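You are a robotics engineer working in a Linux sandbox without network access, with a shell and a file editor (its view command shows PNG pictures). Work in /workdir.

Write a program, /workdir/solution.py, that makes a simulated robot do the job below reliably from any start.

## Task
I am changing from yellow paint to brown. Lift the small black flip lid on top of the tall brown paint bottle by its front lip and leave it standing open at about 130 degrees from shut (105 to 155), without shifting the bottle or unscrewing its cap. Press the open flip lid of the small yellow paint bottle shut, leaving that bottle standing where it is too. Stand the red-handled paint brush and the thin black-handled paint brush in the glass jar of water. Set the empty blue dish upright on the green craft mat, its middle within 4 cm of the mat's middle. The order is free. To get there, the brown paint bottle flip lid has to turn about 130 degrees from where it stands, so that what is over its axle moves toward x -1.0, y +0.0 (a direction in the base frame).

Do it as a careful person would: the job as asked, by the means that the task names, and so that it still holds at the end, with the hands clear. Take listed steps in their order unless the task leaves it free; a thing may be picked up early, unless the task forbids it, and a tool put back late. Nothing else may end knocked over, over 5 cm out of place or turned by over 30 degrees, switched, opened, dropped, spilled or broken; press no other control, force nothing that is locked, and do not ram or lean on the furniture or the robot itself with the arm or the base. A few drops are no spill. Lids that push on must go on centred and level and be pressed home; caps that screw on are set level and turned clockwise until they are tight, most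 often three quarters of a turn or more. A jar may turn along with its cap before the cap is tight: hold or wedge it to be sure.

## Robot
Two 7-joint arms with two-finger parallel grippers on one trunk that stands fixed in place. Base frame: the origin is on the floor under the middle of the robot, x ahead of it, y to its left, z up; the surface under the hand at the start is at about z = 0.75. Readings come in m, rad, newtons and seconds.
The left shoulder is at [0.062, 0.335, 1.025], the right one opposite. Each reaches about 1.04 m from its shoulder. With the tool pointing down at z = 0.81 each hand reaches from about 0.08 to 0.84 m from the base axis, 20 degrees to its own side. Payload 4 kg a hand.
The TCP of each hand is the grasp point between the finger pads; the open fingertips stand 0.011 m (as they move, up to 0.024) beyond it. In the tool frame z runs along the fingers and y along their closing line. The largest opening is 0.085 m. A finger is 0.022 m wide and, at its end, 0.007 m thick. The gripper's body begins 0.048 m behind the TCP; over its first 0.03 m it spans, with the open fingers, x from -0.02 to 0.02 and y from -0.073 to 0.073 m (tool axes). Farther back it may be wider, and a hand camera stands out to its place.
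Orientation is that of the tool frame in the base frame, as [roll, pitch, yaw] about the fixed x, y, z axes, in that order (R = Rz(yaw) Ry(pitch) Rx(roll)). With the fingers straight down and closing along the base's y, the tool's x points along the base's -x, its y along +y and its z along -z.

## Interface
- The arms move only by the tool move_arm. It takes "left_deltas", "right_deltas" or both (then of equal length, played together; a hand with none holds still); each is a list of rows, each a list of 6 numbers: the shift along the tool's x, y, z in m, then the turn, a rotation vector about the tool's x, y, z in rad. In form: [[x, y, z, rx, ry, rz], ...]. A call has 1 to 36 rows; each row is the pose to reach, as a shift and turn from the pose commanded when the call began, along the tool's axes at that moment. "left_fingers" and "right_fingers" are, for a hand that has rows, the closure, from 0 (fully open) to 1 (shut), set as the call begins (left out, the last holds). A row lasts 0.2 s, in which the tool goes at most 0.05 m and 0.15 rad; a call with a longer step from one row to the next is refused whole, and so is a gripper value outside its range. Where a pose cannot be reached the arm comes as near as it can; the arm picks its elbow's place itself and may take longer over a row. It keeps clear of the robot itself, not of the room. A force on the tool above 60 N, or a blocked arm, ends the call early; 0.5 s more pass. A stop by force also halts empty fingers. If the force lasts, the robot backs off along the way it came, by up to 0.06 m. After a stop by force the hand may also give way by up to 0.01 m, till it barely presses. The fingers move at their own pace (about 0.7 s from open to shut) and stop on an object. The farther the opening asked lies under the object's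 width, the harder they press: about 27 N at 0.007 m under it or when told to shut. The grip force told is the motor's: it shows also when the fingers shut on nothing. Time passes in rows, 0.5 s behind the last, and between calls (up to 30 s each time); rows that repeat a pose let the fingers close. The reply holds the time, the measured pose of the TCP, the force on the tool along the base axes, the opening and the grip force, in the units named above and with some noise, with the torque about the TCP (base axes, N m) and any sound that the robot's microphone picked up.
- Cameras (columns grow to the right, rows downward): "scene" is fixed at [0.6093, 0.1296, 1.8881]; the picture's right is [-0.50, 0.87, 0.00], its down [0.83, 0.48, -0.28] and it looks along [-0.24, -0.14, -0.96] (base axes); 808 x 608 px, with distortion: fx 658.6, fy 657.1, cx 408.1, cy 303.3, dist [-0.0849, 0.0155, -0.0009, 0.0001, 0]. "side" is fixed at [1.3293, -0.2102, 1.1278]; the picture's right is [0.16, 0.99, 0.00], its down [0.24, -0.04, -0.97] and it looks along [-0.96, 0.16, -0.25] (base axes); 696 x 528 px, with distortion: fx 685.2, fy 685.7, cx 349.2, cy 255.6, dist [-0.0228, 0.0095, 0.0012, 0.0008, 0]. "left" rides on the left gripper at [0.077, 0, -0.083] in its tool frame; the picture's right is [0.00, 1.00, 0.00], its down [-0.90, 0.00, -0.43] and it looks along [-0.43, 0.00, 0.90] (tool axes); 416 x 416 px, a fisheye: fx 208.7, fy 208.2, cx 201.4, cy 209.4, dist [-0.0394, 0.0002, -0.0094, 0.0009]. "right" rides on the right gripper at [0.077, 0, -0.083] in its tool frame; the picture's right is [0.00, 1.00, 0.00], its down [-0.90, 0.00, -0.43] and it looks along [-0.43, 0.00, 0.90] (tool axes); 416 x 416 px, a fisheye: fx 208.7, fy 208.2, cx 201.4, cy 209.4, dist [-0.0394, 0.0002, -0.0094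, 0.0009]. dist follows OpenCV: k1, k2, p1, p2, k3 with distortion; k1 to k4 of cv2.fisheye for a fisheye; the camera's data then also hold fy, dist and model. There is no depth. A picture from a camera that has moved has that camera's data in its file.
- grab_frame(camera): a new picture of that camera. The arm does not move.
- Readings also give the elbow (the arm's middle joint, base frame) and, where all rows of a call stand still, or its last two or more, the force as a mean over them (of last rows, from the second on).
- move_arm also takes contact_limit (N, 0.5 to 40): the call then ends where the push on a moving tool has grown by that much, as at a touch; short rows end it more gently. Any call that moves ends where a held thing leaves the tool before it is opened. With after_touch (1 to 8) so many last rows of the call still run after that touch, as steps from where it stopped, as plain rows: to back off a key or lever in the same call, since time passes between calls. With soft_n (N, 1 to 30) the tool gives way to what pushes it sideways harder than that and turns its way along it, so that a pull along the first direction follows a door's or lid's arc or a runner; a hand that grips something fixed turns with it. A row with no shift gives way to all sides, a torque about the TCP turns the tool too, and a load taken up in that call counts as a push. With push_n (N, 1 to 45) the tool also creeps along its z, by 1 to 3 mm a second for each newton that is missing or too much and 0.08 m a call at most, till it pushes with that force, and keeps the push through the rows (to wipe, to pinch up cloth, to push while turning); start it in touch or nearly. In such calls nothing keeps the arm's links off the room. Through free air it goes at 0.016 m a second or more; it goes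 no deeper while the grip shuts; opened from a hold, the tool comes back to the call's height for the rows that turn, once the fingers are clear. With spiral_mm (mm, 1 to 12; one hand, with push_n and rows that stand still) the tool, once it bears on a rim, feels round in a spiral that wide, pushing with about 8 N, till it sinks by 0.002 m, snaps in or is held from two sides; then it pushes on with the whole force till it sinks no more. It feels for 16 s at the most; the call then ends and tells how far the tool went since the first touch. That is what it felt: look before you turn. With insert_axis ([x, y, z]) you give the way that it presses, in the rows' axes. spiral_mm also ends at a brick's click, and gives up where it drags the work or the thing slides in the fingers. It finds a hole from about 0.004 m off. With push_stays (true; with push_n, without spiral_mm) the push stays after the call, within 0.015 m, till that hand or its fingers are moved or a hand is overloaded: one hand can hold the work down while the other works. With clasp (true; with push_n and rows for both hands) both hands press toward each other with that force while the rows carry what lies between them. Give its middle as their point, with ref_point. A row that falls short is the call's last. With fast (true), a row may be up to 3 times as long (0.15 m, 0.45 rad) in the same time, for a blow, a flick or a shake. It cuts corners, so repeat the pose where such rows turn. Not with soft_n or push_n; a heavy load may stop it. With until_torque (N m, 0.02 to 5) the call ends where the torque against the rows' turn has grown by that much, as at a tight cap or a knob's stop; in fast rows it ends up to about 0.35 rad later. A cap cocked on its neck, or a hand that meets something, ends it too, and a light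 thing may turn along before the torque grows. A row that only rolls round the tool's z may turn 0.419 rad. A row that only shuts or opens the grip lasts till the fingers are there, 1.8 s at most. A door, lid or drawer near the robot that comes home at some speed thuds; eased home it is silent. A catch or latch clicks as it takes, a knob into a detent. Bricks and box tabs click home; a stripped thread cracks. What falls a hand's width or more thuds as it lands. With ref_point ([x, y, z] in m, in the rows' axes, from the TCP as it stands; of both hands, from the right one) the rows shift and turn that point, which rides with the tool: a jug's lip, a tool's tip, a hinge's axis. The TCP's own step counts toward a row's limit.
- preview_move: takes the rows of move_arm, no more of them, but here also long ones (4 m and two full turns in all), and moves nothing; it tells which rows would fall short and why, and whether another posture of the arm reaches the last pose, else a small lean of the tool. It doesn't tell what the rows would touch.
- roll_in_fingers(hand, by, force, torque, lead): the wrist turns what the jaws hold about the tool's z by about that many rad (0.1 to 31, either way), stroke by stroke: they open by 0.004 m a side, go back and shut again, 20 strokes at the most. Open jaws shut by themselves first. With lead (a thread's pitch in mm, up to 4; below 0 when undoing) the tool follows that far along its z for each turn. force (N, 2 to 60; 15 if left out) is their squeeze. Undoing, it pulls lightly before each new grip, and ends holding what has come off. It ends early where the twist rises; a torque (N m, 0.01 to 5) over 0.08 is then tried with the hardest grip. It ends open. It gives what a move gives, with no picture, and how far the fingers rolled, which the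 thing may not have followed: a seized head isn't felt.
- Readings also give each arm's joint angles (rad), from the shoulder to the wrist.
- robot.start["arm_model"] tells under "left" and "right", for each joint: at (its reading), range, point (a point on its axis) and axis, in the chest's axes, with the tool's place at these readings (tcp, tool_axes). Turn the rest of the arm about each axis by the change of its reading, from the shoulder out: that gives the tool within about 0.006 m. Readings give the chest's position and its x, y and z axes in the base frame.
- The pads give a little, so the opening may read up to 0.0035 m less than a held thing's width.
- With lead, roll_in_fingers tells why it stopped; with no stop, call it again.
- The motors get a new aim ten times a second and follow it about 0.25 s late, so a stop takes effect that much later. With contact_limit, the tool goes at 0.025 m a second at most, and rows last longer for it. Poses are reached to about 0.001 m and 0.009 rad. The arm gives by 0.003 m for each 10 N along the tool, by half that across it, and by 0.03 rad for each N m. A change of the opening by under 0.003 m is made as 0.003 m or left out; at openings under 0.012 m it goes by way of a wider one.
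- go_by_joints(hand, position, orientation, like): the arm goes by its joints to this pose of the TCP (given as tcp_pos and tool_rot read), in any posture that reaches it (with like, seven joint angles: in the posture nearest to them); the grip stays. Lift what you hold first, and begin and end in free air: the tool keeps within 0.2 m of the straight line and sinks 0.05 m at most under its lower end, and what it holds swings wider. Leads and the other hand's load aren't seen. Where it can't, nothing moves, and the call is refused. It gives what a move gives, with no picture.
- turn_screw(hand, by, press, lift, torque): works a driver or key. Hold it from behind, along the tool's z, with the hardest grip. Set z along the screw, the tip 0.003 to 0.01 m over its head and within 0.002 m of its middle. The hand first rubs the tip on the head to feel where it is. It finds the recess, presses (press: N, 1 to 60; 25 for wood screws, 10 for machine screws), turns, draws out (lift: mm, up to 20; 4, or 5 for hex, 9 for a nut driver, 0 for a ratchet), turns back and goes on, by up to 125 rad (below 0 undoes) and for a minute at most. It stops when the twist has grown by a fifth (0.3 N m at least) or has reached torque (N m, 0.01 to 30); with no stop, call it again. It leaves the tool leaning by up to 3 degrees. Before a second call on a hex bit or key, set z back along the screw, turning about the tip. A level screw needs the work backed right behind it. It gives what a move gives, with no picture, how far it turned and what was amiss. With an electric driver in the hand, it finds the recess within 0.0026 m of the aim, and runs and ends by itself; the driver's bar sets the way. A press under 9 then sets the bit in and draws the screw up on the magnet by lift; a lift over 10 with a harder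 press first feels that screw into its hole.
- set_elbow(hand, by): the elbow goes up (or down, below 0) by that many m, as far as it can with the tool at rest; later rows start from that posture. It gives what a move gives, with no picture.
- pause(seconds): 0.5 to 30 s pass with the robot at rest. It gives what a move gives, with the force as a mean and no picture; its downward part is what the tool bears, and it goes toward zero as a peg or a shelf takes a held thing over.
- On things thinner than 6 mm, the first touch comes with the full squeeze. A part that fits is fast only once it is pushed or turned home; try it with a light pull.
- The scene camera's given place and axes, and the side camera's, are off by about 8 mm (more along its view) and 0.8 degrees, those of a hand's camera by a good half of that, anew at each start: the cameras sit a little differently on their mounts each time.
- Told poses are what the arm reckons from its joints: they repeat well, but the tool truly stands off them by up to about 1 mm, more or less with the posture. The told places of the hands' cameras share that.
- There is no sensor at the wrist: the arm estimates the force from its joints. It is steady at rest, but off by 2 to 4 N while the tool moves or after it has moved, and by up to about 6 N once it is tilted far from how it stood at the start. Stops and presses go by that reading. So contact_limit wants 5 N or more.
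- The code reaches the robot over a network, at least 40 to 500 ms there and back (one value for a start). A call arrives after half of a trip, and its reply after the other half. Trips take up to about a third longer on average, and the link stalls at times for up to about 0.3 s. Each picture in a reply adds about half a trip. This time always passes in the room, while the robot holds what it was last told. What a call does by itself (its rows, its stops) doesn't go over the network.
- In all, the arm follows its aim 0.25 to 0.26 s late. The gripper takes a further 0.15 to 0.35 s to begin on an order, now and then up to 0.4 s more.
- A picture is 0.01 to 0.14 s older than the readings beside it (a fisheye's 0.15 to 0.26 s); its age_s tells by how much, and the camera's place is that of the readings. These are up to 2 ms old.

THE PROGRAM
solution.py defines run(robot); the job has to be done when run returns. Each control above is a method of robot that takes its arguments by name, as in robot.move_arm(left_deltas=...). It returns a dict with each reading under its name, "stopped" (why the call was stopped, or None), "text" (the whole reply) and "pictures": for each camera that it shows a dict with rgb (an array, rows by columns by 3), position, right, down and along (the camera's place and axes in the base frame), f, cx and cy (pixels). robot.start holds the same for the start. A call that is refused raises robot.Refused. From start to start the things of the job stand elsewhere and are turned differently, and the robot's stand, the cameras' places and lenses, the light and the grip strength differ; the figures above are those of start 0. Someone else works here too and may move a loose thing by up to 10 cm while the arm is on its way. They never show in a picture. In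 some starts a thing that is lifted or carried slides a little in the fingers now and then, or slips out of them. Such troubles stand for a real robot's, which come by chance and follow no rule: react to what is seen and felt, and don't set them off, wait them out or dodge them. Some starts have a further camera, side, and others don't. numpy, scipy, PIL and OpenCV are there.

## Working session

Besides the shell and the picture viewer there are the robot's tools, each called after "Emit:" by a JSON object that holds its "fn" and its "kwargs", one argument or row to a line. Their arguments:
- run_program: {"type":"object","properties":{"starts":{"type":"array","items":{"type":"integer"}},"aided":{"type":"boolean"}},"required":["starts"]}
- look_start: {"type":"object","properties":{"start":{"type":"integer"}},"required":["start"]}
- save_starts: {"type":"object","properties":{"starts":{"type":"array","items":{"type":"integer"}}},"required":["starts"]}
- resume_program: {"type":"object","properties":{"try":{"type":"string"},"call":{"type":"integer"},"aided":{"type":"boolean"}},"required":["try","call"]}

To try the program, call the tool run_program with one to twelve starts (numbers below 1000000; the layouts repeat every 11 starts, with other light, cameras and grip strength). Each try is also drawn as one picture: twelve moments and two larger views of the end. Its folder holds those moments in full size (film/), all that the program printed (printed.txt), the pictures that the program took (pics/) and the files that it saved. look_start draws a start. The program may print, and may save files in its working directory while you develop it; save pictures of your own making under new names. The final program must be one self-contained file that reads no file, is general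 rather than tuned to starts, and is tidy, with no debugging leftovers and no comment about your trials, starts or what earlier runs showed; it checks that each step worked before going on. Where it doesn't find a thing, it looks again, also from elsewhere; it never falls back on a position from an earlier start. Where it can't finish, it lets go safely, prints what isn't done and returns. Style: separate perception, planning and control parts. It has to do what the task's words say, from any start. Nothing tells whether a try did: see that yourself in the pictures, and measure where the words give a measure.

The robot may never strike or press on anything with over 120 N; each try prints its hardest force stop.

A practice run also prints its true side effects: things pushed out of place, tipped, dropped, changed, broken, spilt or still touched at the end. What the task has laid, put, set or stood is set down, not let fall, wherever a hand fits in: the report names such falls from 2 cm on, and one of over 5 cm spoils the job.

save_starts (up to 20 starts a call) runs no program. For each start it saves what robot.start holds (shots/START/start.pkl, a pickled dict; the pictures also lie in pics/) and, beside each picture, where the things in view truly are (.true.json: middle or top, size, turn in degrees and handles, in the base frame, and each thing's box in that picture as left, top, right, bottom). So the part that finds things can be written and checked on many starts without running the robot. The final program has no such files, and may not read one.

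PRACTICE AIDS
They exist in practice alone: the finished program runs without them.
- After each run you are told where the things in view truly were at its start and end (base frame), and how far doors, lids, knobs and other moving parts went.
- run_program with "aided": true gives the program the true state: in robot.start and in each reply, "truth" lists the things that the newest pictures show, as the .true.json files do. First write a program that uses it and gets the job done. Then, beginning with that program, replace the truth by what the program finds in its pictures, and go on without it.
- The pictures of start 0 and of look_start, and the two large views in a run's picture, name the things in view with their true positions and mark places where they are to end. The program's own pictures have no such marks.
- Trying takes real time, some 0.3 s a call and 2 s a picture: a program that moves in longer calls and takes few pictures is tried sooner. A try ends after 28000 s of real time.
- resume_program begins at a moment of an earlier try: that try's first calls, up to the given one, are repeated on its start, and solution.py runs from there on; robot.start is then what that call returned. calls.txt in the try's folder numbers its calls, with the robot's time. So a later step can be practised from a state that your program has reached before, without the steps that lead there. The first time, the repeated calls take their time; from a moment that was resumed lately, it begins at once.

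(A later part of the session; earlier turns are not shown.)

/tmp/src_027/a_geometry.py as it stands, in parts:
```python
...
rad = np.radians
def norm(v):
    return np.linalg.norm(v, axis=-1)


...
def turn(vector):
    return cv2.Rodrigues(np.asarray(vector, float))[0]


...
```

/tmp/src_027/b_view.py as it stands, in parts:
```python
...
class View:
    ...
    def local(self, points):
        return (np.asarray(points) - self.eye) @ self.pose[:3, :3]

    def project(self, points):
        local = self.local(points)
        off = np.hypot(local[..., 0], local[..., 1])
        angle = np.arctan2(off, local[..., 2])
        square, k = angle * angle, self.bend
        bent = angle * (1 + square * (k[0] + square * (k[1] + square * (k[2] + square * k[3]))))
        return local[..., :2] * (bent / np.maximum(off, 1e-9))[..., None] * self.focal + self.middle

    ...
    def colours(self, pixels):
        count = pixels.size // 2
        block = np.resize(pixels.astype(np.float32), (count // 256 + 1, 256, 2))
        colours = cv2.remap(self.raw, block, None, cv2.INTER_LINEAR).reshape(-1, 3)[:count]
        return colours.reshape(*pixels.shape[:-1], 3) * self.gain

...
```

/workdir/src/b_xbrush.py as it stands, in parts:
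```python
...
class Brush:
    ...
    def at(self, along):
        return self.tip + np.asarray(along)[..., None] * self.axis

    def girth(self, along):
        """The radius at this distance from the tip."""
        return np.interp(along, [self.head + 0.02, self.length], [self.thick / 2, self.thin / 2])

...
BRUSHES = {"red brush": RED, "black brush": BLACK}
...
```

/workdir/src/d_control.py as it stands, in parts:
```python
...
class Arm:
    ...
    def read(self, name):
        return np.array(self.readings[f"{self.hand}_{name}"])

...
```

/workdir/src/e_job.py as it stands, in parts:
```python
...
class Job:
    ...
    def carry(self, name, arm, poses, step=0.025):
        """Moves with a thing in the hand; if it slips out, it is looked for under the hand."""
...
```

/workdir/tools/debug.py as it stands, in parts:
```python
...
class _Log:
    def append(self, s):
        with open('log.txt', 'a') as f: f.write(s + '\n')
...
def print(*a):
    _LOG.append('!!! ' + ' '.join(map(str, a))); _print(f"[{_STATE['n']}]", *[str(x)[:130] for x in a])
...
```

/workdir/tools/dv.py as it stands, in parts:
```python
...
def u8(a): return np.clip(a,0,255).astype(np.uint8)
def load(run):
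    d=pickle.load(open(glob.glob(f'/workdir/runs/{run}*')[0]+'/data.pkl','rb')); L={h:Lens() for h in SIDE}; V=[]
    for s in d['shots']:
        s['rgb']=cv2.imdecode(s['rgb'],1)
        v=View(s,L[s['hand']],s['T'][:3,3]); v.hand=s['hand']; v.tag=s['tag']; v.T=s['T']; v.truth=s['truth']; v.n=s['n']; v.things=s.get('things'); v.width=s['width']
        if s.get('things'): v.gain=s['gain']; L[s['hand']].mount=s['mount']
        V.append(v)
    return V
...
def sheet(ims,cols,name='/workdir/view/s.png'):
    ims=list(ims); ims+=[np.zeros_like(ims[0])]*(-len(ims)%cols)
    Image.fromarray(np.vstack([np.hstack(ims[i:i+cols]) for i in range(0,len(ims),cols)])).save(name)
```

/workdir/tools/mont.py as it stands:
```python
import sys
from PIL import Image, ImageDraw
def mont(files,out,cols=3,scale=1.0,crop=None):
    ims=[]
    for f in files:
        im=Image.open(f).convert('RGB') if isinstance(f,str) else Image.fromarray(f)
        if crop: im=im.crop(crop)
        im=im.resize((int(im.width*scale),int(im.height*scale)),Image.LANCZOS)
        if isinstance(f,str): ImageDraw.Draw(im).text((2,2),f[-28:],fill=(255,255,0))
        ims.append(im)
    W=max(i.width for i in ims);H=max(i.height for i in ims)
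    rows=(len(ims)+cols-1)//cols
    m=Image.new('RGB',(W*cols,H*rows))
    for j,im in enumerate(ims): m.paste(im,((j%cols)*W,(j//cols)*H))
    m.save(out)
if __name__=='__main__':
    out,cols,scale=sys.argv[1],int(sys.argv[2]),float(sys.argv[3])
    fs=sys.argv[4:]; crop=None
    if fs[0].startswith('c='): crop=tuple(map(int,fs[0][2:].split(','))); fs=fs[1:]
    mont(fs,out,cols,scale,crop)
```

```bash
cd /workdir; cat src/d_control.py; cat tools/debug.py
```

```text
# ======================================================================================
# Control
# ======================================================================================


class Fault(Exception):
    """Something went other than planned; the step is to be looked at and tried again."""


class Lost(Fault):
    """A thing isn't to be seen anywhere."""


class OutOfReach(Fault):
    """The arm can't follow the way."""


@contextmanager
def noted(doing):
    """A fault in this block is told and passed over."""
    try:
        yield
    except Fault as fault:
        print(f"{doing}: {fault}")


class Arm:
    """One arm with its hand and camera."""

    GIVE = 0.00055

    def __init__(self, robot, hand, readings):
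        self.robot, self.hand, self.readings = robot, hand, readings
        self.kinematics, self.lens = Kinematics(robot.start, hand), Lens()
        self.trail = []
        self.opened, self.unloaded = FULL_OPENING, 0.0

    def read(self, name):
        return np.array(self.readings[f"{self.hand}_{name}"])

    @property
    def pose(self):
        return pose(self.read("tcp_pos"), Rotation.from_euler("xyz", self.read("tool_rot")).as_matrix())

    def call(self, name, **arguments):
        try:
            reply = getattr(self.robot, name)(**arguments)
        except self.robot.Refused as refusal:
            raise Fault(f"{name} was refused: {refusal}") from None
        self.readings.update(reply)
        return reply

    def rows(self, poses):
        """The poses as steps from the tool's; the turns run on past half a turn without a jump."""
        rows, spin = [], np.zeros(3)
        for T in np.linalg.inv(self.pose) @ np.array(poses):
            short = turn_vector(T[:3, :3])
            options = np.array([short, short - 2 * np.pi * unit(short)])
            spin = options[norm(options - spin).argmin()]
            rows.append(np.r_[T[:3, 3], spin].tolist())
        return {f"{self.hand}_deltas": rows}

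    def is_at(self, T, within=0.008):
        return norm(T[:3, 3] - self.pose[:3, 3]) < within and angle_between(self.pose, T) < 8 * within

    def play(self, poses, step, **options):
        """Goes through the poses; returns why it was stopped, if it was."""
        path = through([self.pose] + poses, step, min(6 * step, 0.12))
        for first in range(0, len(path), 24):
            part = path[first:first + 24]
            reply = self.call("move_arm", **self.rows(part), **options)
            stopped = reply["stopped"]
            if self.trail and stopped and "left the tool" in reply["text"]:
                self.trail = []
                raise Fault("what the hand held has slipped out")
            if self.trail:
                self.trail += [self.pose] if stopped else part
            if stopped:
                return stopped
            if not self.is_at(part[-1]):
                raise OutOfReach("the arm fell short")
        return None

    def move(self, poses, step=0.03, guard=None):
        """A move on which nothing is to be met, or nothing harder than the guard in N."""
        stopped = self.play(poses, step, **({"contact_limit": guard} if guard else {}))
        if stopped:
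            raise Fault(f"the hand was stopped: {stopped}")

    def feel(self, poses, force, step=0.002):
        """A slow move that ends at a touch; returns whether there was one."""
        return bool(self.play(poses, step, contact_limit=force))

    def touch_down(self, T, beyond, slack=0.003, step=0.002):
        """Feels its way to a pose where it should touch, and so far beyond; returns whether it touched.

        The force reads unsteadily in motion, so a touch well short of the pose has to be felt twice.
        """
        aim = shifted(T, unit(T[:3, 3] - self.pose[:3, 3]) * beyond)
        touched = self.feel([aim], 5, step)
        return self.feel([aim], 7, step) if touched and self.pose[2, 3] > T[2, 3] + slack else touched

    def lean(self, by):
        """Shifts the arm's aim; where something is in the way, the arm's give turns that into a push."""
        count = 1 + int(norm(by) / 0.004)
        aims = [shifted(self.pose, by * (k + 1) / count) for k in range(count)]
        if self.call("move_arm", **self.rows(aims))["stopped"]:
            raise Fault("the hand was stopped")

    def bear(self, load):
        """Leans down or eases off, so that the hand pushes what it holds onto the table with about this many N."""
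        self.lean(UP * self.GIVE * (self.read("force")[2] - self.unloaded - load))

    def pry(self, rise):
        """Pulls upward, harder step by step, till the hand has risen so far; returns the hardest pull in N."""
        height, rest, pulls = self.pose[2, 3], self.read("force")[2], []
        while len(pulls) < 12:
            self.lean(UP * 0.003)
            pulls.append(rest - self.read("force")[2])
            if self.pose[2, 3] > height + rise:
                return max(pulls)
        raise Fault("what the hand pulls at doesn't give")

    def grip(self, opening):
        """Sets the fingers and returns the opening that they came to."""
        closure = float(np.clip(1 - opening / FULL_OPENING, 0, 1))
        self.call("move_arm", **self.rows([self.pose] * 2), **{f"{self.hand}_fingers": closure})
        return float(self.read("grip_width"))

    def take(self, least, most):
        """Shuts the fingers on a thing of about this width."""
        self.opened = float(self.read("grip_width"))
        width = self.grip(least - 0.006)
        if not least < width < most:
            self.grip(self.opened)
            raise Fault(f"the fingers came to {width:.3f} m, which isn't the thing's width")
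        self.trail, self.unloaded = [self.pose], self.read("force")[2]

    def release(self, opening):
        self.trail = []
        self.grip(opening)

    def look(self):
        self.call("pause", seconds=0.5)
        return View(self.call("grab_frame", camera=self.hand)["pictures"][self.hand], self.lens, self.pose[:3, 3])

    def reaches(self, poses):
        path = through([self.pose] + poses, 0.1, 0.4)
        path = [path[i] for i in np.unique(np.linspace(0, len(path) - 1, 36).round().astype(int))]
        return "fall short" not in self.call("preview_move", **self.rows(path))["text"]

    def rise(self, table):
        if not self.is_at(overhead(self.pose, table)):
            self.move([self.kinematics.above(self.pose, table)])

    def swing(self, T, joints, tries=4):
        with warnings.catch_warnings():
            warnings.simplefilter("ignore")
            angles = Rotation.from_matrix(T[:3, :3]).as_euler("xyz")
        try:
            self.call("go_by_joints", hand=self.hand, position=T[:3, 3].tolist(), orientation=angles.tolist(),
                      like=joints.tolist())
        except Fault:
            if tries == 1:
                raise
            self.swing(T, joints, tries - 1)

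    def travel(self, poses, table):
        """Goes over everything to the first of the poses, in a posture that suits them all."""
        above = self.kinematics.above(poses[0], table)
        posture = self.kinematics.posture([above] + poses, self.read("joint angles"))
        if posture is None:
            raise OutOfReach("no posture reaches there")
        self.rise(table)
        try:
            self.swing(above, posture[0])
        except Fault:
            self.swing(parked(self.hand, table), posture[0])
            self.swing(above, posture[0])
        if not self.is_at(above) or len(poses) > 1 and not self.reaches(poses):
            raise OutOfReach("the way is out of reach")
        if not self.is_at(poses[0]):
            self.move(poses[:1])

    def put_back(self):
        """Takes what the hand holds back the way it came, and lets go where it was taken."""
        start, trail = self.trail[0], self.trail[1:]
        back = [T for T in reversed(trail) if norm(T[:3, 3] - start[:3, 3]) > 0.025]
        if back:
            self.move(back + [shifted(start, UP * 0.02)])
        if not self.is_at(start, 0.003):
            self.feel([shifted(start, -UP * 0.004)], 6)
        self.release(self.opened)

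    def withdraw(self, table):
        """Lets go safely, backs off along the fingers and rises."""
        if self.trail:
            with noted("Putting back"):
                self.put_back()
        if self.trail:
            with noted("Setting down"):
                self.feel([shifted(self.pose, -UP * (self.pose[2, 3] - table))], 6, 0.005)
            with noted("Letting go"):
                self.release(self.opened)
        if not self.is_at(overhead(self.pose, table - 0.05)):
            with noted("Backing off"):
                self.move([backed(self.pose, 0.05)])
        with noted("Rising"):
            self.rise(table)


# ---------------------------------------------------------------- development wrapper
import sys, time, pickle, traceback
np.set_printoptions(precision=4, suppress=True, linewidth=200)
class _Log:
    def append(self, s):
        with open('log.txt', 'a') as f: f.write(s + '\n')
_LOG, _SHOTS, _STATE, _TRUTH = _Log(), [], {'n': 0}, {}
_CAP = 800
def _where():
    names = [f.name for f in traceback.extract_stack() if f.name in Job.__dict__ or f.name in Arm.__dict__]
    return '>'.join(n for n in names if n not in ('run', 'complete', 'call', 'play', 'look_from'))
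_call = Arm.call
def call(self, name, **a):
    _STATE['n'] += 1
    try: r = _call(self, name, **a)
    except Fault as f:
        _LOG.append(f"{_STATE['n']} {self.hand} {name} {_where()} REFUSED {f}"); raise
    if _STATE['n'] > _CAP: raise KeyError('too many calls')
    moved = []
    for t in r.get('truth') or []:
        if t['name'].startswith('bare') or t['name'].endswith('bee'): continue
        o = _TRUTH.get(t['name']); _TRUTH[t['name']] = t
        if o and (norm(np.subtract(o['centre'], t['centre'])) > 0.0005 or abs(o.get('tilt', 0) - t.get('tilt', 0)) > 0.5):
            moved.append(f"{t['name'][:5]}~{t['name'][-3:]} {t['centre']} {t.get('tilt', t.get('now'))}")
    if moved: _LOG.append('      TRUE ' + '; '.join(moved))
    if self.trail or name == 'move_arm' and 'take' in _where():
        for t in r.get('truth') or []:
            if ('brush' in t['name'] and 'jar' not in t['name'] or 'dish' in t['name']) and norm(np.subtract(t['centre'], self.pose[:3, 3])) < 0.09:
                _LOG.append(f"      HELD {t['name'][:5]} {(carry(np.linalg.inv(self.pose), t['centre']) * 1000).round(0)} tilt {t.get('tilt')}")
    if name == 'grab_frame':
        p = {k: v for k, v in r['pictures'][self.hand].items()}
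        p['rgb'] = cv2.imencode('.png', np.asarray(p['rgb'], np.uint8))[1]
        _SHOTS.append(dict(p, hand=self.hand, T=self.pose, tag=_where(), n=_STATE['n'], truth=dict(_TRUTH), width=float(self.read('grip_width'))))
    if name not in ('pause', 'grab_frame'):
        txt = [l[:150] for l in r['text'].split('\n') if not l.startswith(('left_', 'right_', 'time', 'chest')) and 'joints allow' not in l and 'every row' not in l]
        _LOG.append(f"{_STATE['n']} t{self.readings['time']:.0f} {self.hand[0]} {name[:4]} {_where()} {self.pose[:3,3]} F{self.read('force')} w{self.read('grip_width')} {txt or ''}")
    return r
Arm.call = call
_look = Job.look
def look(self, arm):
    v = _look(self, arm)
    _SHOTS[-1].update(gain=v.gain, mount=v.lens.mount, things={k: _plain(t) for k, t in self.scene.things.items()} if self.scene else {})
    return v
Job.look = look
def _plain(t): return t and {k: v for k, v in t.__dict__.items() if k in ('foot', 'tip', 'axis', 'front', 'swing')}
def _spy(owner, name, show):
    old = getattr(owner, name) if owner else globals()[name]
    def new(*a, **k):
        t0 = time.process_time(); r = old(*a, **k); _LOG.append(f"   # {name} {show(r, *a)} ({time.process_time() - t0:.0f}s)"); return r
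    setattr(owner, name, new) if owner else globals().__setitem__(name, new)
_spy(Job, 'find', lambda r, s, n, *a: f"{n} {_plain(s.scene.things[n])}")
_spy(Job, 'lid_swing', lambda r, s, n, *a: f"{n} {r:.0f} front {np.degrees(s.scene.things[n].front):.0f} {s.scene.things[n].foot}")
_spy(Job, 'is_standing', lambda r, s, n: f"{n} {r} {_plain(s.scene.things[n])}")
_spy(Job, 'plan', lambda w, *a: f"{w.hand} cost {w.cost:.3f} z0 {w.poses[0][:3,2].round(2)} end {w.poses[-1][:3,3].round(3)} z {w.poses[-1][:3,2].round(2)}")
_spy(None, 'best_pinch', lambda p, *a: f"{p.along:.3f} open {p.opening:.4f} off {p.offset:.4f} slack {p.slack:.4f}")
_print = print
def print(*a):
    _LOG.append('!!! ' + ' '.join(map(str, a))); _print(f"[{_STATE['n']}]", *[str(x)[:130] for x in a])
_run = run
def run(robot):
    t0 = time.time()
    try: _run(robot); print('real %.0f cpu %.0f' % (time.time() - t0, time.process_time()))
    except Exception: print(traceback.format_exc()[-200:]); _LOG.append(traceback.format_exc())
    finally:
        pickle.dump(dict(shots=_SHOTS), open('data.pkl', 'wb'))
```

```bash
cd /workdir; cat src/e_job.py
```

```text
# ======================================================================================
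# The job
# ======================================================================================

TABLE = 0.75
ATTEMPTS = 6
ROUNDS = 4
PATIENCE = 3000
HOLD_OFF = 20
ANY_FRONT = rad(np.arange(0, 360, 15))
TOLD_OPENING = np.array([-1.0, 0.0, 0.0])


class Job:
    """Each step has a check, which looks, and an action, which is tried till the check holds."""

    def __init__(self, robot):
        self.readings = dict(robot.start)
        self.arms = {hand: Arm(robot, hand, self.readings) for hand in SIDE}
        self.kinematics = {hand: arm.kinematics for hand, arm in self.arms.items()}
        self.scene = None
        self.recent = {}
        self.way, self.failed = None, []
        self.lifts = self.missed_pinches = 0
        self.steps = {
            "shut the yellow bottle's lid": (self.yellow_is_shut, partial(self.shut_lid, "yellow bottle")),
            "set the dish on the mat": (self.dish_is_on_mat, self.move_dish),
            "open the brown bottle's lid": (self.brown_is_open, self.open_brown),
            **{f"stand the {name} in the jar": (partial(self.is_standing, name), partial(self.stand_brush, name))
               for name in ("red brush", "black brush")},
        }

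    @property
    def table(self):
        return self.scene.table if self.scene else TABLE

    # ---- getting about and looking

    def park(self, hand):
        if not self.arms[hand].is_at(parked(hand, self.table), 0.02):
            self.arms[hand].travel([parked(hand, self.table)], self.table)

    def withdraw(self):
        for arm in self.arms.values():
            arm.withdraw(self.table)

    def look(self, arm):
        view = arm.look()
        if self.scene:
            self.scene.mosaic.match(view)
        return view

    def look_from(self, hand, poses):
        """Views from those of the poses that the arm can get to."""
        arm, views = self.arms[hand], []
        self.park(OTHER[hand])
        if arm.read("grip_width") < FULL_OPENING - 0.003:
            arm.grip(FULL_OPENING)
        for T in map(arm.kinematics.spanned, poses):
            with noted("Taking a view"):
                if views and angle_between(T, arm.pose) < 0.1:
                    arm.move([T])
                else:
                    arm.travel([T], self.table)
                views.append(self.look(arm))
        if len(views) < 2:
            raise Fault("the camera can't get there")
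        return views

    def survey(self, aside=(0, 0, 0)):
        return [view for hand in SIDE for view in self.look_from(hand, survey_poses(hand, self.table, aside))]

    def find(self, name, near=None):
        """Looks closely where a thing was, then all over the table; keeps what it finds and returns the close views."""
        things, finder = self.scene.things, FINDERS[name]
        if name in self.recent:
            return self.recent[name]
        near = things[name].foot if near is None and things[name] else near
        searches = [(0.03, 0.03, 0), (-0.02, -0.02, -0.03)]
        for _ in range(5):
            thing = None
            if near is not None:
                height = self.table + (0.34 if name in ("jar", "mat") else 0.295)
                views = self.look_from(nearer_hand(near), close_poses(nearer_hand(near), near, height))
                thing = finder(views, self.table, near, 0.2)
                if thing and apart(thing.foot, near) < 0.04:
                    things[name], self.recent[name] = thing, views
                    return views
            if thing is None and not searches:
                break
            thing = thing or finder(self.survey(searches.pop(0)), self.table, *WORKSPACE)
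            near = thing.foot if thing else None
        raise Lost(f"the {name} isn't found")

    def plan(self, ways, without, beside=None):
        surfaces = np.vstack([self.scene.surfaces(without)] + ([beside.surfaces()] if beside else []))
        way = choose(ways, surfaces, self.table, self.kinematics, self.failed)
        if way is None:
            raise Fault(f"there is no clear way to handle the {without}")
        return way

    def begin(self, way, opening=FULL_OPENING):
        """Takes the way's hand to its first pose and returns the arm."""
        arm, self.way = self.arms[way.hand], way
        if abs(arm.read("grip_width") - opening) > 0.003:
            arm.grip(opening)
        arm.travel(way.poses, self.table)
        return arm

    # ---- the lids

    def lid_swing(self, name, fronts):
        views = self.find(name)
        bottle = fit_lid(self.scene.things[name], views, fronts)
        if bottle is None:
            raise Fault(f"the {name}'s lid doesn't show plainly")
        self.scene.things[name] = bottle
        return np.degrees(bottle.swing)

    @contextmanager
    def steadied(self, name, way, toward, opening):
        """Brings both hands to a bottle and yields the way's arm and the other, which holds the bottle meanwhile."""
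        bottle = self.scene.things[name]
        width = 2 * bottle.radius
        steadying = self.plan(holding_ways(bottle, OTHER[way.hand], toward), name, beside=way)
        self.park(way.hand)
        holder, worker = self.begin(steadying, width + BERTH), self.begin(way, opening)
        outlines = Outlines([self.look(holder), self.look(worker)], bottle.foot + UP * bottle.cap_top, 0.045, blackness)
        if outlines.crops and outlines.shares(bottle.top()[:1]).max() < 0.45:
            raise Fault(f"the {name} has moved")
        self.way = steadying
        holder.move(steadying["approach"][1:], 0.005, guard=8)
        holder.take(width - 0.006, width + 0.004)
        self.way = None
        try:
            yield worker, holder
        finally:
            worker.withdraw(self.table)
            holder.bear(6)
        holder.release(width + BERTH)

    def yellow_is_shut(self):
        return self.lid_swing("yellow bottle", ANY_FRONT) < 8

    def shut_lid(self, name):
        way = self.plan(shutting_ways(self.scene.things[name]), name)
        with self.steadied(name, way, bearing(way.poses[0][:3, 0]), opening=0) as (arm, holder):
            holder.bear(4)
            arm.move(way["approach"][1:], 0.005, guard=8)
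            arm.feel(way["sweep"], 12, 0.003)
            for force in (8, 16):
                if "click" not in arm.readings["text"]:
                    arm.feel(way["press"], force, 0.001)

    def brown_is_open(self):
        return 112 < self.lid_swing("brown bottle", ANY_FRONT) < 148

    def open_brown(self):
        name = "brown bottle"
        bottle = self.scene.things[name]
        if bottle.swing > rad(130):
            return self.shut_lid(name)
        shut, bite = bottle.swing < rad(8), 0.0017 if bottle.swing < rad(30) else -0.002
        if shut:
            # Lip and hinge look much alike when shut: the side that the task tells is tried first.
            if (heading(bottle.front) @ TOLD_OPENING > 0.7) == (self.lifts % 5 < 3):
                self.lid_swing(name, [bottle.front + np.pi])
            bottle, bite = self.scene.things[name], bite + 0.0012 * min(self.lifts, 2)
        way = self.plan(lifting_ways(bottle, bite), name)
        toward = bearing(-way.poses[0][:3, 2]) - SIDE[way.hand] * rad(HOLD_OFF)
        with self.steadied(name, way, toward, opening=FULL_OPENING) as (arm, holder):
            arm.move(way["approach"][1:], 0.005, guard=10)
            try:
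                holder.bear(20)
                arm.move(way["touch"], 0.002, guard=18)
                self.lifts += shut
                if shut and arm.pry(0.011) < 3:
                    raise Fault("the finger missed the lip")
                arm.move(way["lift"], 0.002, guard=18)
                arm.move(way["swing"], 0.002, guard=12)
            except Fault:
                arm.lean(heading(bottle.front) * 0.025)
                raise
            arm.move(way["leave"], 0.01)

    # ---- the dish

    def dish_is_on_mat(self):
        self.find("mat")
        self.find("dish")
        dish, mat = self.scene.things["dish"], self.scene.things["mat"]
        return dish.tilt == 0 and apart(dish.foot, mat.foot) < 0.025

    def move_dish(self):
        dish, mat = self.scene.things["dish"], self.scene.things["mat"]
        way = self.plan(dish_ways(dish, mat.foot + UP * Mat.HEIGHT), "dish")
        self.park(OTHER[way.hand])
        arm = self.begin(way)
        grasp = way["approach"][-1]
        arm.move([backed(grasp, 0.03)], 0.005, guard=7)
        if not dish.shows_in(self.look(arm)):
            raise Fault("the dish has moved")
        arm.move([grasp], 0.005, guard=7)
        arm.take(2 * Dish.FOOT_RADIUS + 0.003, 2 * Dish.radius + 0.004)
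        place = way["lower"][-1]
        self.carry("dish", arm, way["lift"][1:] + way["carry"][1:] + [shifted(place, UP * 0.025)])
        if not arm.touch_down(place, 0.008):
            raise Fault("the dish met no mat")
        arm.release(FULL_OPENING)
        self.scene.things["dish"] = Dish(mat.foot)

    def carry(self, name, arm, poses, step=0.025):
        """Moves with a thing in the hand; if it slips out, it is looked for under the hand."""
        try:
            arm.move(poses, step)
        finally:
            if not arm.trail:
                thing = self.scene.things[name]
                self.scene.things[name] = thing.shifted(at_height(arm.pose[:3, 3] - thing.foot, 0))

    # ---- the brushes

    def is_standing(self, name):
        views = self.find("jar")
        brush = find_standing(BRUSHES[name], views, self.scene.things["jar"])
        if brush:
            self.scene.things[name] = brush
        return brush is not None

    def stand_brush(self, name):
        views, brush = self.find(name), self.scene.things[name]
        pinch = best_pinch(brush, HANDLE, finger_room(brush, views, HANDLE))
        if pinch.slack < 0.0035 + 0.002 * self.missed_pinches:
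            at_neck = best_pinch(brush, NECK, finger_room(brush, views, NECK))
            if at_neck.slack > pinch.slack:
                return self.lay_clear(name, at_neck)
        jar = self.scene.things["jar"]
        way = self.plan(standing_ways(brush, pinch, jar, self.kinematics), name)
        arm, held = self.take_brush(name, way)
        seen = find_jar([self.carry_brush(name, held, way["lift"] + way["carry"][1:])], self.table, jar.foot, 0.12)
        if seen and apart(seen.foot, jar.foot) > 0.008:
            raise Fault("the jar has moved")
        self.carry_brush(name, held, way["swing"][1:])
        as_held = brush_frame(pinched(brush, way.pinch), UP) @ np.linalg.inv(brush_frame(held, UP))
        over, entry, end = (T @ as_held for T in way["lower"])
        arm.move([over, entry], 0.004, guard=6)
        arm.touch_down(end, 0.01, slack=0.01, step=0.004)
        if arm.pose[2, 3] > end[2, 3] + 0.02:
            raise Fault("the brush met something on its way into the jar")
        arm.release(RELEASE)

    def carry_brush(self, name, held, poses):
        """Carries a brush on and returns the view from there; one that has turned in the fingers is laid back."""
        way, arm = self.way, self.arms[self.way.hand]
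        self.carry(name, arm, poses)
        view = self.look(arm)
        if not sits_as_taken(held, view):
            down = self.plan(returning_ways(way.hand, arm.trail[0], way.pinch), name)
            arm.trail[1:] = down.poses[::-1] + way["carry"]
            raise Fault("the brush has turned in the fingers")
        return view

    def take_brush(self, name, way):
        """Takes a lying brush; returns the arm and the brush in the tool's frame."""
        self.park(OTHER[way.hand])
        arm = self.begin(way)
        view = self.look(arm)
        brush = fit_brush(self.scene.things[name], [view])
        if brush_score(brush, [view], 0, brush.length, share=0.4) < 0.35:
            raise Fault(f"the {name} has moved")
        places = np.array([way.pinch.along])
        pinch = replace(best_pinch(brush, places, finger_room(brush, [view], places)), side=way.pinch.side)
        grasp = pinch_pose(brush, pinch, arm.kinematics)
        arm.grip(pinch.opening)
        arm.move([backed(grasp, 0.025)], 0.015)
        arm.touch_down(grasp, 0.02, slack=0.002)
        held = brush.moved(np.linalg.inv(arm.pose))
        if held.at(pinch.along)[2] > fingertip(pinch.opening) - 0.0015:
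            self.missed_pinches += 1
            raise Fault("a finger came down on something")
        arm.take(0.002, 0.013)
        return arm, replace(held, tip=held.tip * [1, 0, 1], axis=unit(held.axis * [1, 0, 1]))

    def lay_clear(self, name, pinch):
        """Takes a brush whose handle is hemmed in by its neck, and lays it where the handle is free."""
        way = self.plan(laying_ways(self.scene.things[name], pinch, self.scene, self.kinematics), name)
        arm, held = self.take_brush(name, way)
        place = shifted(way["lower"][-1], -UP * 0.01)
        self.carry(name, arm, way["lift"] + way["carry"][1:] + [shifted(place, UP * 0.022)])
        if not arm.touch_down(place, 0.008):
            raise Fault("the brush met no table")
        self.scene.things[name] = held.moved(arm.pose)
        arm.release(0.016)

    # ---- the whole

    def complete(self, step):
        """Tries a step till its check holds; returns how many tries that took, or None if it never held."""
        check, act = self.steps[step]
        self.failed, self.missed_pinches = [], 0
        for attempt in range(ATTEMPTS + 1):
            self.way = None
            try:
                if check():
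                    return attempt
                if attempt == ATTEMPTS or self.readings["time"] > PATIENCE:
                    return None
                act()
            except Fault as fault:
                print(f"Trying to {step}: {fault}")
                if isinstance(fault, Lost):
                    return None
                if self.way:
                    self.failed.append((self.way, 1.0 if isinstance(fault, OutOfReach) else 0.01))
            self.recent = {}
            self.withdraw()
        return None

    def run(self):
        """Goes through the steps, and again till a round finds nothing to do; returns those not done."""
        tries, given_up = dict.fromkeys(self.steps), []
        try:
            self.scene = Scene(self.survey(), self.table)
            for _ in range(ROUNDS):
                steps = [step for step in self.steps if given_up.count(step) < 2]
                for step in steps:
                    tries[step] = self.complete(step)
                given_up += [step for step in steps if tries[step] is None]
                if all(tries[step] == 0 for step in steps):
                    break
            for hand in SIDE:
                self.park(hand)
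        except Exception as trouble:
            print(f"Stopped: {trouble!r}")
        self.withdraw()
        return [step for step, count in tries.items() if count is None]


def run(robot):
    undone = Job(robot).run()
    print("Not done: " + "; ".join(undone) if undone else "The job is done.")
```

```bash
cd /workdir; ls runs/031*; cat > /tmp/t1.py <<'E'
exec(open('/workdir/tools/dv.py').read())
for s in (126,136,138):
    rec=pickle.load(open(f'runs/031_start{s}/rec.pkl','rb'))
    V=load(f'031_start{s}')
    print(s,len(V))
    for r in rec: print({k:(np.round(v,4) if isinstance(v,np.ndarray) else v) for k,v in r.items()})
E
python3 /tmp/t1.py; ls /tmp/*.py | head -80
```

```text
runs/031_start126:
calls.txt
data.pkl
film
film.png
log.txt
pics
printed.txt
rec.pkl
solution.py

runs/031_start136:
calls.txt
data.pkl
film
film.png
log.txt
pics
printed.txt
rec.pkl
solution.py

runs/031_start138:
calls.txt
data.pkl
film
film.png
log.txt
pics
printed.txt
rec.pkl
solution.py
126 62
{'name': 'red brush', 'side': 1, 'tilt': 0, 'ref': 25, 'shot': 26, 'tip': array([0.156 , 0.    , 0.0198]), 'axis': array([-1., -0.,  0.]), 'true': array([0.0618, 0.0001, 0.0195])}
{'name': 'red brush', 'side': 1, 'tilt': -10, 'ref': 25, 'shot': 27, 'tip': array([0.156 , 0.    , 0.0198]), 'axis': array([-1., -0.,  0.]), 'true': array([0.0603, 0.0003, 0.0111])}
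{'name': 'red brush', 'side': 1, 'tilt': 7, 'ref': 25, 'shot': 28, 'tip': array([0.156 , 0.    , 0.0198]), 'axis': array([-1., -0.,  0.]), 'true': array([0.0619, 0.0003, 0.0204])}
{'name': 'red brush', 'side': 1, 'tilt': 13, 'ref': 25, 'shot': 29, 'tip': array([0.156 , 0.    , 0.0198]), 'axis': array([-1., -0.,  0.]), 'true': array([0.0613, 0.0002, 0.023 ])}
{'name': 'red brush', 'side': 1, 'tilt': 22, 'ref': 25, 'shot': 30, 'tip': array([0.156 , 0.    , 0.0198]), 'axis': array([-1., -0.,  0.]), 'true': array([ 0.0615, -0.0003,  0.0263])}
{'name': 'red brush', 'side': 1, 'tilt': 0, 'ref': 25, 'shot': 31, 'tip': array([0.156 , 0.    , 0.0198]), 'axis': array([-1., -0.,  0.]), 'true': array([ 0.0616, -0.    ,  0.02  ])}
{'name': 'red brush', 'side': -1, 'tilt': 0, 'ref': 37, 'shot': 38, 'tip': array([-0.1558, -0.    ,  0.0199]), 'axis': array([ 1.   , -0.   , -0.002]), 'true': array([-0.0637, -0.0003,  0.0201])}
{'name': 'red brush', 'side': -1, 'tilt': -10, 'ref': 37, 'shot': 39, 'tip': array([-0.1558, -0.    ,  0.0199]), 'axis': array([ 1.   , -0.   , -0.002]), 'true': array([-0.0628,  0.0001,  0.0112])}
{'name': 'red brush', 'side': -1, 'tilt': 7, 'ref': 37, 'shot': 40, 'tip': array([-0.1558, -0.    ,  0.0199]), 'axis': array([ 1.   , -0.   , -0.002]), 'true': array([-0.0636, -0.0001,  0.0194])}
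{'name': 'black brush', 'side': -1, 'tilt': 0, 'ref': 55, 'shot': 56, 'tip': array([-0.1245,  0.    ,  0.0202]), 'axis': array([ 1.   , -0.   , -0.005]), 'true': array([-0.0349,  0.0005,  0.0216])}
{'name': 'black brush', 'side': -1, 'tilt': -10, 'ref': 55, 'shot': 57, 'tip': array([-0.1245,  0.    ,  0.0202]), 'axis': array([ 1.   , -0.   , -0.005]), 'true': array([-0.0349,  0.0002,  0.0169])}
{'name': 'black brush', 'side': -1, 'tilt': 7, 'ref': 55, 'shot': 58, 'tip': array([-0.1245,  0.    ,  0.0202]), 'axis': array([ 1.   , -0.   , -0.005]), 'true': array([-0.0347,  0.0001,  0.0225])}
{'name': 'black brush', 'side': -1, 'tilt': 13, 'ref': 55, 'shot': 59, 'tip': array([-0.1245,  0.    ,  0.0202]), 'axis': array([ 1.   , -0.   , -0.005]), 'true': array([-0.0353, -0.0003,  0.0243])}
{'name': 'black brush', 'side': -1, 'tilt': 22, 'ref': 55, 'shot': 60, 'tip': array([-0.1245,  0.    ,  0.0202]), 'axis': array([ 1.   , -0.   , -0.005]), 'true': array([-0.0345,  0.0004,  0.0265])}
{'name': 'black brush', 'side': -1, 'tilt': 0, 'ref': 55, 'shot': 61, 'tip': array([-0.1245,  0.    ,  0.0202]), 'axis': array([ 1.   , -0.   , -0.005]), 'true': array([-0.0356, -0.0003,  0.0212])}
136 46
{'name': 'red brush', 'side': 1, 'tilt': 0, 'ref': 25, 'shot': 26, 'tip': array([0.156 , 0.    , 0.0199]), 'axis': array([-1., -0.,  0.]), 'true': array([0.0624, 0.0001, 0.0197])}
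{'name': 'red brush', 'side': 1, 'tilt': -10, 'ref': 25, 'shot': 27, 'tip': array([0.156 , 0.    , 0.0199]), 'axis': array([-1., -0.,  0.]), 'true': array([0.0618, 0.0004, 0.0111])}
{'name': 'red brush', 'side': 1, 'tilt': 7, 'ref': 25, 'shot': 28, 'tip': array([0.156 , 0.    , 0.0199]), 'axis': array([-1., -0.,  0.]), 'true': array([0.0628, 0.    , 0.018 ])}
{'name': 'red brush', 'side': 1, 'tilt': 13, 'ref': 25, 'shot': 29, 'tip': array([0.156 , 0.    , 0.0199]), 'axis': array([-1., -0.,  0.]), 'true': array([0.0629, 0.0006, 0.0225])}
{'name': 'red brush', 'side': 1, 'tilt': 22, 'ref': 25, 'shot': 30, 'tip': array([0.156 , 0.    , 0.0199]), 'axis': array([-1., -0.,  0.]), 'true': array([ 0.0628, -0.    ,  0.0266])}
{'name': 'red brush', 'side': 1, 'tilt': 0, 'ref': 25, 'shot': 31, 'tip': array([0.156 , 0.    , 0.0199]), 'axis': array([-1., -0.,  0.]), 'true': array([0.0629, 0.0007, 0.0201])}
{'name': 'red brush', 'side': -1, 'tilt': 0, 'ref': 37, 'shot': 38, 'tip': array([-0.1555, -0.    ,  0.0201]), 'axis': array([ 1.   ,  0.   , -0.002]), 'true': array([-0.063 ,  0.0002,  0.0195])}
{'name': 'red brush', 'side': -1, 'tilt': -10, 'ref': 37, 'shot': 39, 'tip': array([-0.1555, -0.    ,  0.0201]), 'axis': array([ 1.   ,  0.   , -0.002]), 'true': array([-0.0621,  0.0001,  0.0108])}
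{'name': 'red brush', 'side': -1, 'tilt': 7, 'ref': 37, 'shot': 40, 'tip': array([-0.1555, -0.    ,  0.0201]), 'axis': array([ 1.   ,  0.   , -0.002]), 'true': array([-0.0631,  0.0008,  0.0189])}
138 55
{'name': 'red brush', 'side': 1, 'tilt': 0, 'ref': 25, 'shot': 26, 'tip': array([0.1516, 0.    , 0.0206]), 'axis': array([-1.   , -0.   , -0.001]), 'true': array([ 0.0565, -0.0002,  0.0201])}
{'name': 'red brush', 'side': 1, 'tilt': -10, 'ref': 25, 'shot': 27, 'tip': array([0.1516, 0.    , 0.0206]), 'axis': array([-1.   , -0.   , -0.001]), 'true': array([0.0556, 0.    , 0.013 ])}
{'name': 'red brush', 'side': 1, 'tilt': 7, 'ref': 25, 'shot': 28, 'tip': array([0.1516, 0.    , 0.0206]), 'axis': array([-1.   , -0.   , -0.001]), 'true': array([0.0568, 0.0003, 0.0216])}
{'name': 'red brush', 'side': 1, 'tilt': 13, 'ref': 25, 'shot': 29, 'tip': array([0.1516, 0.    , 0.0206]), 'axis': array([-1.   , -0.   , -0.001]), 'true': array([0.0565, 0.0003, 0.0231])}
{'name': 'red brush', 'side': 1, 'tilt': 22, 'ref': 25, 'shot': 30, 'tip': array([0.1516, 0.    , 0.0206]), 'axis': array([-1.   , -0.   , -0.001]), 'true': array([0.0566, 0.0003, 0.0281])}
{'name': 'red brush', 'side': 1, 'tilt': 0, 'ref': 25, 'shot': 31, 'tip': array([0.1516, 0.    , 0.0206]), 'axis': array([-1.   , -0.   , -0.001]), 'true': array([ 0.0566, -0.0002,  0.0207])}
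{'name': 'red brush', 'side': -1, 'tilt': 0, 'ref': 37, 'shot': 38, 'tip': array([-0.1549, -0.    ,  0.0205]), 'axis': array([1., 0., 0.]), 'true': array([-0.0623,  0.0001,  0.0197])}
{'name': 'red brush', 'side': -1, 'tilt': -10, 'ref': 37, 'shot': 39, 'tip': array([-0.1549, -0.    ,  0.0205]), 'axis': array([1., 0., 0.]), 'true': array([-0.0613, -0.0005,  0.0113])}
{'name': 'red brush', 'side': -1, 'tilt': 7, 'ref': 37, 'shot': 40, 'tip': array([-0.1549, -0.    ,  0.0205]), 'axis': array([1., 0., 0.]), 'true': array([-0.0627, -0.0004,  0.0198])}
/tmp/a.py
/tmp/a1.py
/tmp/b.py
/tmp/b1.py
/tmp/b2.py
/tmp/b3.py
/tmp/c.py
/tmp/d.py
/tmp/d1.py
/tmp/e.py
/tmp/e1.py
/tmp/e2.py
/tmp/e3.py
/tmp/e4.py
/tmp/e5.py
/tmp/e6.py
/tmp/e7.py
/tmp/e8.py
/tmp/h1.py
/tmp/j0.py
/tmp/j1.py
/tmp/k.py
/tmp/k1.py
/tmp/k2.py
/tmp/l1.py
/tmp/l2.py
/tmp/l3.py
/tmp/p1.py
/tmp/s1.py
/tmp/s2.py
/tmp/s3.py
/tmp/s4.py
/tmp/s5.py
/tmp/t.py
/tmp/t1.py
/tmp/t2.py
/tmp/tf.py
/tmp/v.py
/tmp/v1.py
/tmp/v2.py
/tmp/v3.py
/tmp/x.py
/tmp/x0.py
/tmp/x1.py
/tmp/x2.py
/tmp/x_over.py
/tmp/y1.py
```

```bash
cd /workdir; cat > /tmp/t2.py <<'E'
exec(open('/workdir/tools/dv.py').read())
ims=[]
for s,idx in ((126,[25,26,27,30,37,38,39,55,56,57,60,61]),):
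    V=load(f'031_start{s}')
    for i in idx:
        im=u8(V[i].raw*V[i].gain).copy(); cv2.putText(im,str(i),(5,20),0,0.6,(255,255,0),2); ims.append(im[:, 108:308])
sheet(ims,6)
E
python3 /tmp/t2.py
```

```text
(no output)
```

View /workdir/view/s.png

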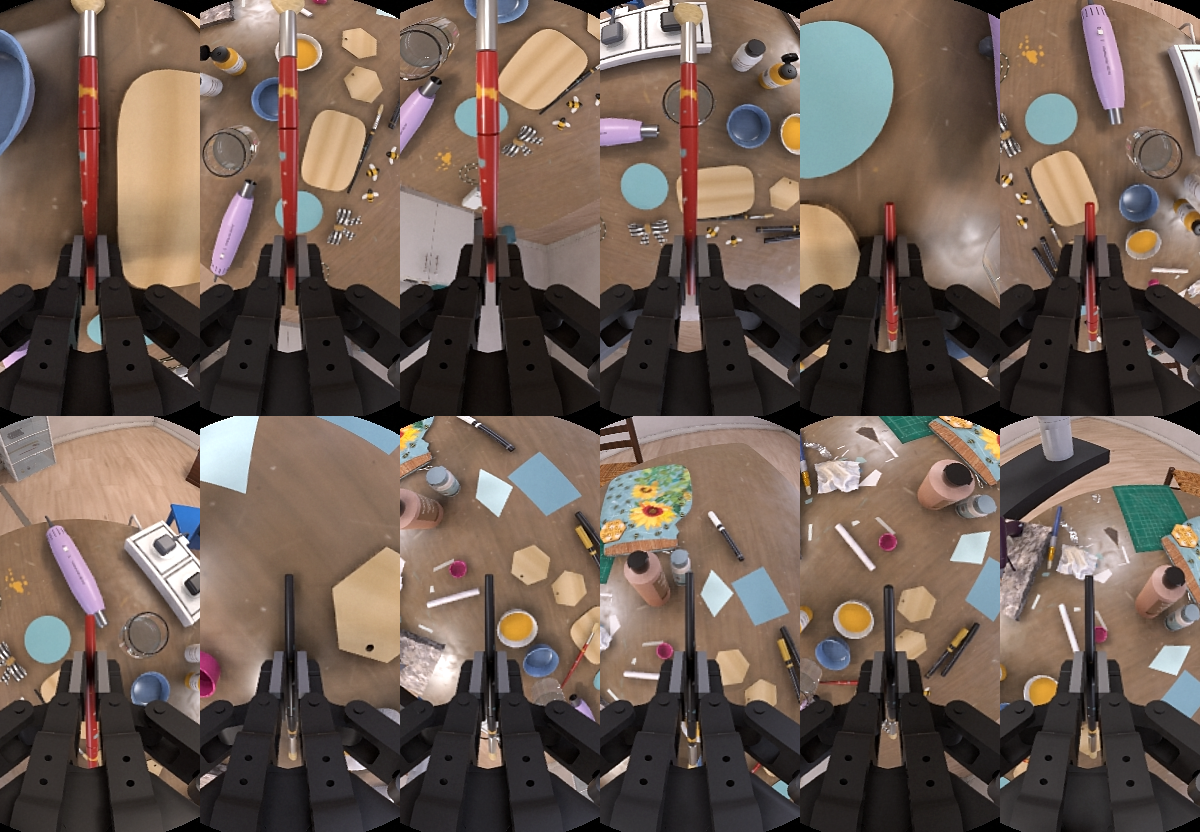

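```bash
cd /workdir; cat > /tmp/t3.py <<'E'
exec(open('/workdir/tools/dv.py').read())
def skin(held):
    along=np.arange(0.004,held.length-0.001,0.001)
    pts=held.at(along)[:,None]+np.multiply.outer(held.girth(along),[-0.6,0,0.6])[...,None]*[0,1,0]
    return pts
def in_sight(view,pts):
    l=view.local(carry(view.tool,pts)); ang=np.degrees(np.arctan2(l[...,1],l[...,2]))
    return (ang>-58)&(ang<32)
def slip(held,ref,view,full=False):
    pts=skin(held); pinch=held.tip-held.axis*held.tip[0]/held.axis[0]
    ok=in_sight(ref,pts)&(np.abs(pts[...,0])>0.015)
    was=np.log(ref.colours(ref.project(carry(ref.tool,pts)))+25)
    side=-np.sign(held.axis[0])
    droops,slides=rad(np.arange(-40,41,1.)),np.arange(-0.03,0.0301,0.001)
    cost=np.zeros((len(droops),len(slides)))
    for i,d in enumerate(droops):
        R=turn([0,-side*d,0])
        p=(pts-pinch-slides[:,None,None,None]*held.axis)@R.T+pinch
        now=np.log(view.colours(view.project(carry(view.tool,p)))+25)
        seen=ok&in_sight(view,p)
        diff=now-was
        light=diff.mean(-1)
        e=np.minimum(np.hypot(norm(diff-light[...,None])/0.3,light/0.8),1)
        cost[i]=(e*seen).sum((1,2))/seen.sum((1,2)).clip(1)+0.3*(1-seen.sum((1,2))/ok.sum())
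    i,j=np.unravel_index(cost.argmin(),cost.shape)
    if full: return cost
    return np.degrees(droops[i]),slides[j]*1000,cost[i,j],cost[40,30]
if __name__=='__main__':
  for s in (126,136,138):
    rec=pickle.load(open(f'runs/031_start{s}/rec.pkl','rb')); V=load(f'031_start{s}')
    for r in rec:
        held=replace(BRUSHES[r['name']],tip=r['tip'],axis=r['axis'])
        if r['tilt']==0 and r['shot']==r['ref']+1: t0=r['true']
        lever=abs(t0[0]); tr=np.degrees(np.arctan2(r['true'][2]-0.02,abs(r['true'][0])))
        print(s,r['name'],r['side'],r['tilt'],'true %.1f'%tr,'est %.0f deg %.0f mm cost %.3f nominal %.3f'%slip(held,V[r['ref']],V[r['shot']]))
E
python3 /tmp/t3.py
```

```text
126 red brush 1 0 true -0.5 est 0 deg 0 mm cost 0.235 nominal 0.235
126 red brush 1 -10 true -8.4 est -9 deg -1 mm cost 0.430 nominal 0.565
126 red brush 1 7 true 0.4 est 1 deg 0 mm cost 0.451 nominal 0.454
126 red brush 1 13 true 2.8 est 3 deg 0 mm cost 0.536 nominal 0.574
126 red brush 1 22 true 5.9 est 8 deg 1 mm cost 0.471 nominal 0.593
126 red brush 1 0 true -0.0 est 0 deg 0 mm cost 0.614 nominal 0.614
126 red brush -1 0 true 0.1 est 19 deg 6 mm cost 0.466 nominal 0.495
126 red brush -1 -10 true -8.0 est -7 deg 0 mm cost 0.528 nominal 0.583
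126 red brush -1 7 true -0.5 est 1 deg 2 mm cost 0.538 nominal 0.539
126 black brush -1 0 true 2.6 est 0 deg 0 mm cost 0.220 nominal 0.220
126 black brush -1 -10 true -5.1 est -7 deg -1 mm cost 0.352 nominal 0.426
126 black brush -1 7 true 4.1 est 5 deg 4 mm cost 0.304 nominal 0.396
126 black brush -1 13 true 7.0 est 8 deg 5 mm cost 0.330 nominal 0.466
126 black brush -1 22 true 10.7 est 12 deg 4 mm cost 0.390 nominal 0.544
126 black brush -1 0 true 2.0 est 1 deg 1 mm cost 0.396 nominal 0.400
136 red brush 1 0 true -0.3 est 0 deg 0 mm cost 0.244 nominal 0.244
136 red brush 1 -10 true -8.2 est -8 deg -1 mm cost 0.436 nominal 0.512
136 red brush 1 7 true -1.8 est -1 deg 0 mm cost 0.450 nominal 0.459
136 red brush 1 13 true 2.3 est 3 deg 0 mm cost 0.493 nominal 0.520
136 red brush 1 22 true 6.0 est 8 deg 1 mm cost 0.428 nominal 0.527
136 red brush 1 0 true 0.1 est 1 deg 0 mm cost 0.546 nominal 0.548
136 red brush -1 0 true -0.5 est 0 deg 0 mm cost 0.367 nominal 0.367
136 red brush -1 -10 true -8.5 est -7 deg 0 mm cost 0.434 nominal 0.498
136 red brush -1 7 true -1.0 est 4 deg 8 mm cost 0.517 nominal 0.544
138 red brush 1 0 true 0.1 est 0 deg 0 mm cost 0.239 nominal 0.239
138 red brush 1 -10 true -7.1 est -8 deg -1 mm cost 0.411 nominal 0.555
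138 red brush 1 7 true 1.6 est 2 deg 0 mm cost 0.421 nominal 0.448
138 red brush 1 13 true 3.2 est 5 deg 0 mm cost 0.506 nominal 0.552
138 red brush 1 22 true 8.2 est 10 deg 1 mm cost 0.451 nominal 0.570
138 red brush 1 0 true 0.7 est 2 deg 0 mm cost 0.573 nominal 0.581
138 red brush -1 0 true -0.3 est 0 deg 0 mm cost 0.419 nominal 0.419
138 red brush -1 -10 true -8.1 est -4 deg 5 mm cost 0.487 nominal 0.565
138 red brush -1 7 true -0.2 est 1 deg 2 mm cost 0.589 nominal 0.593
```

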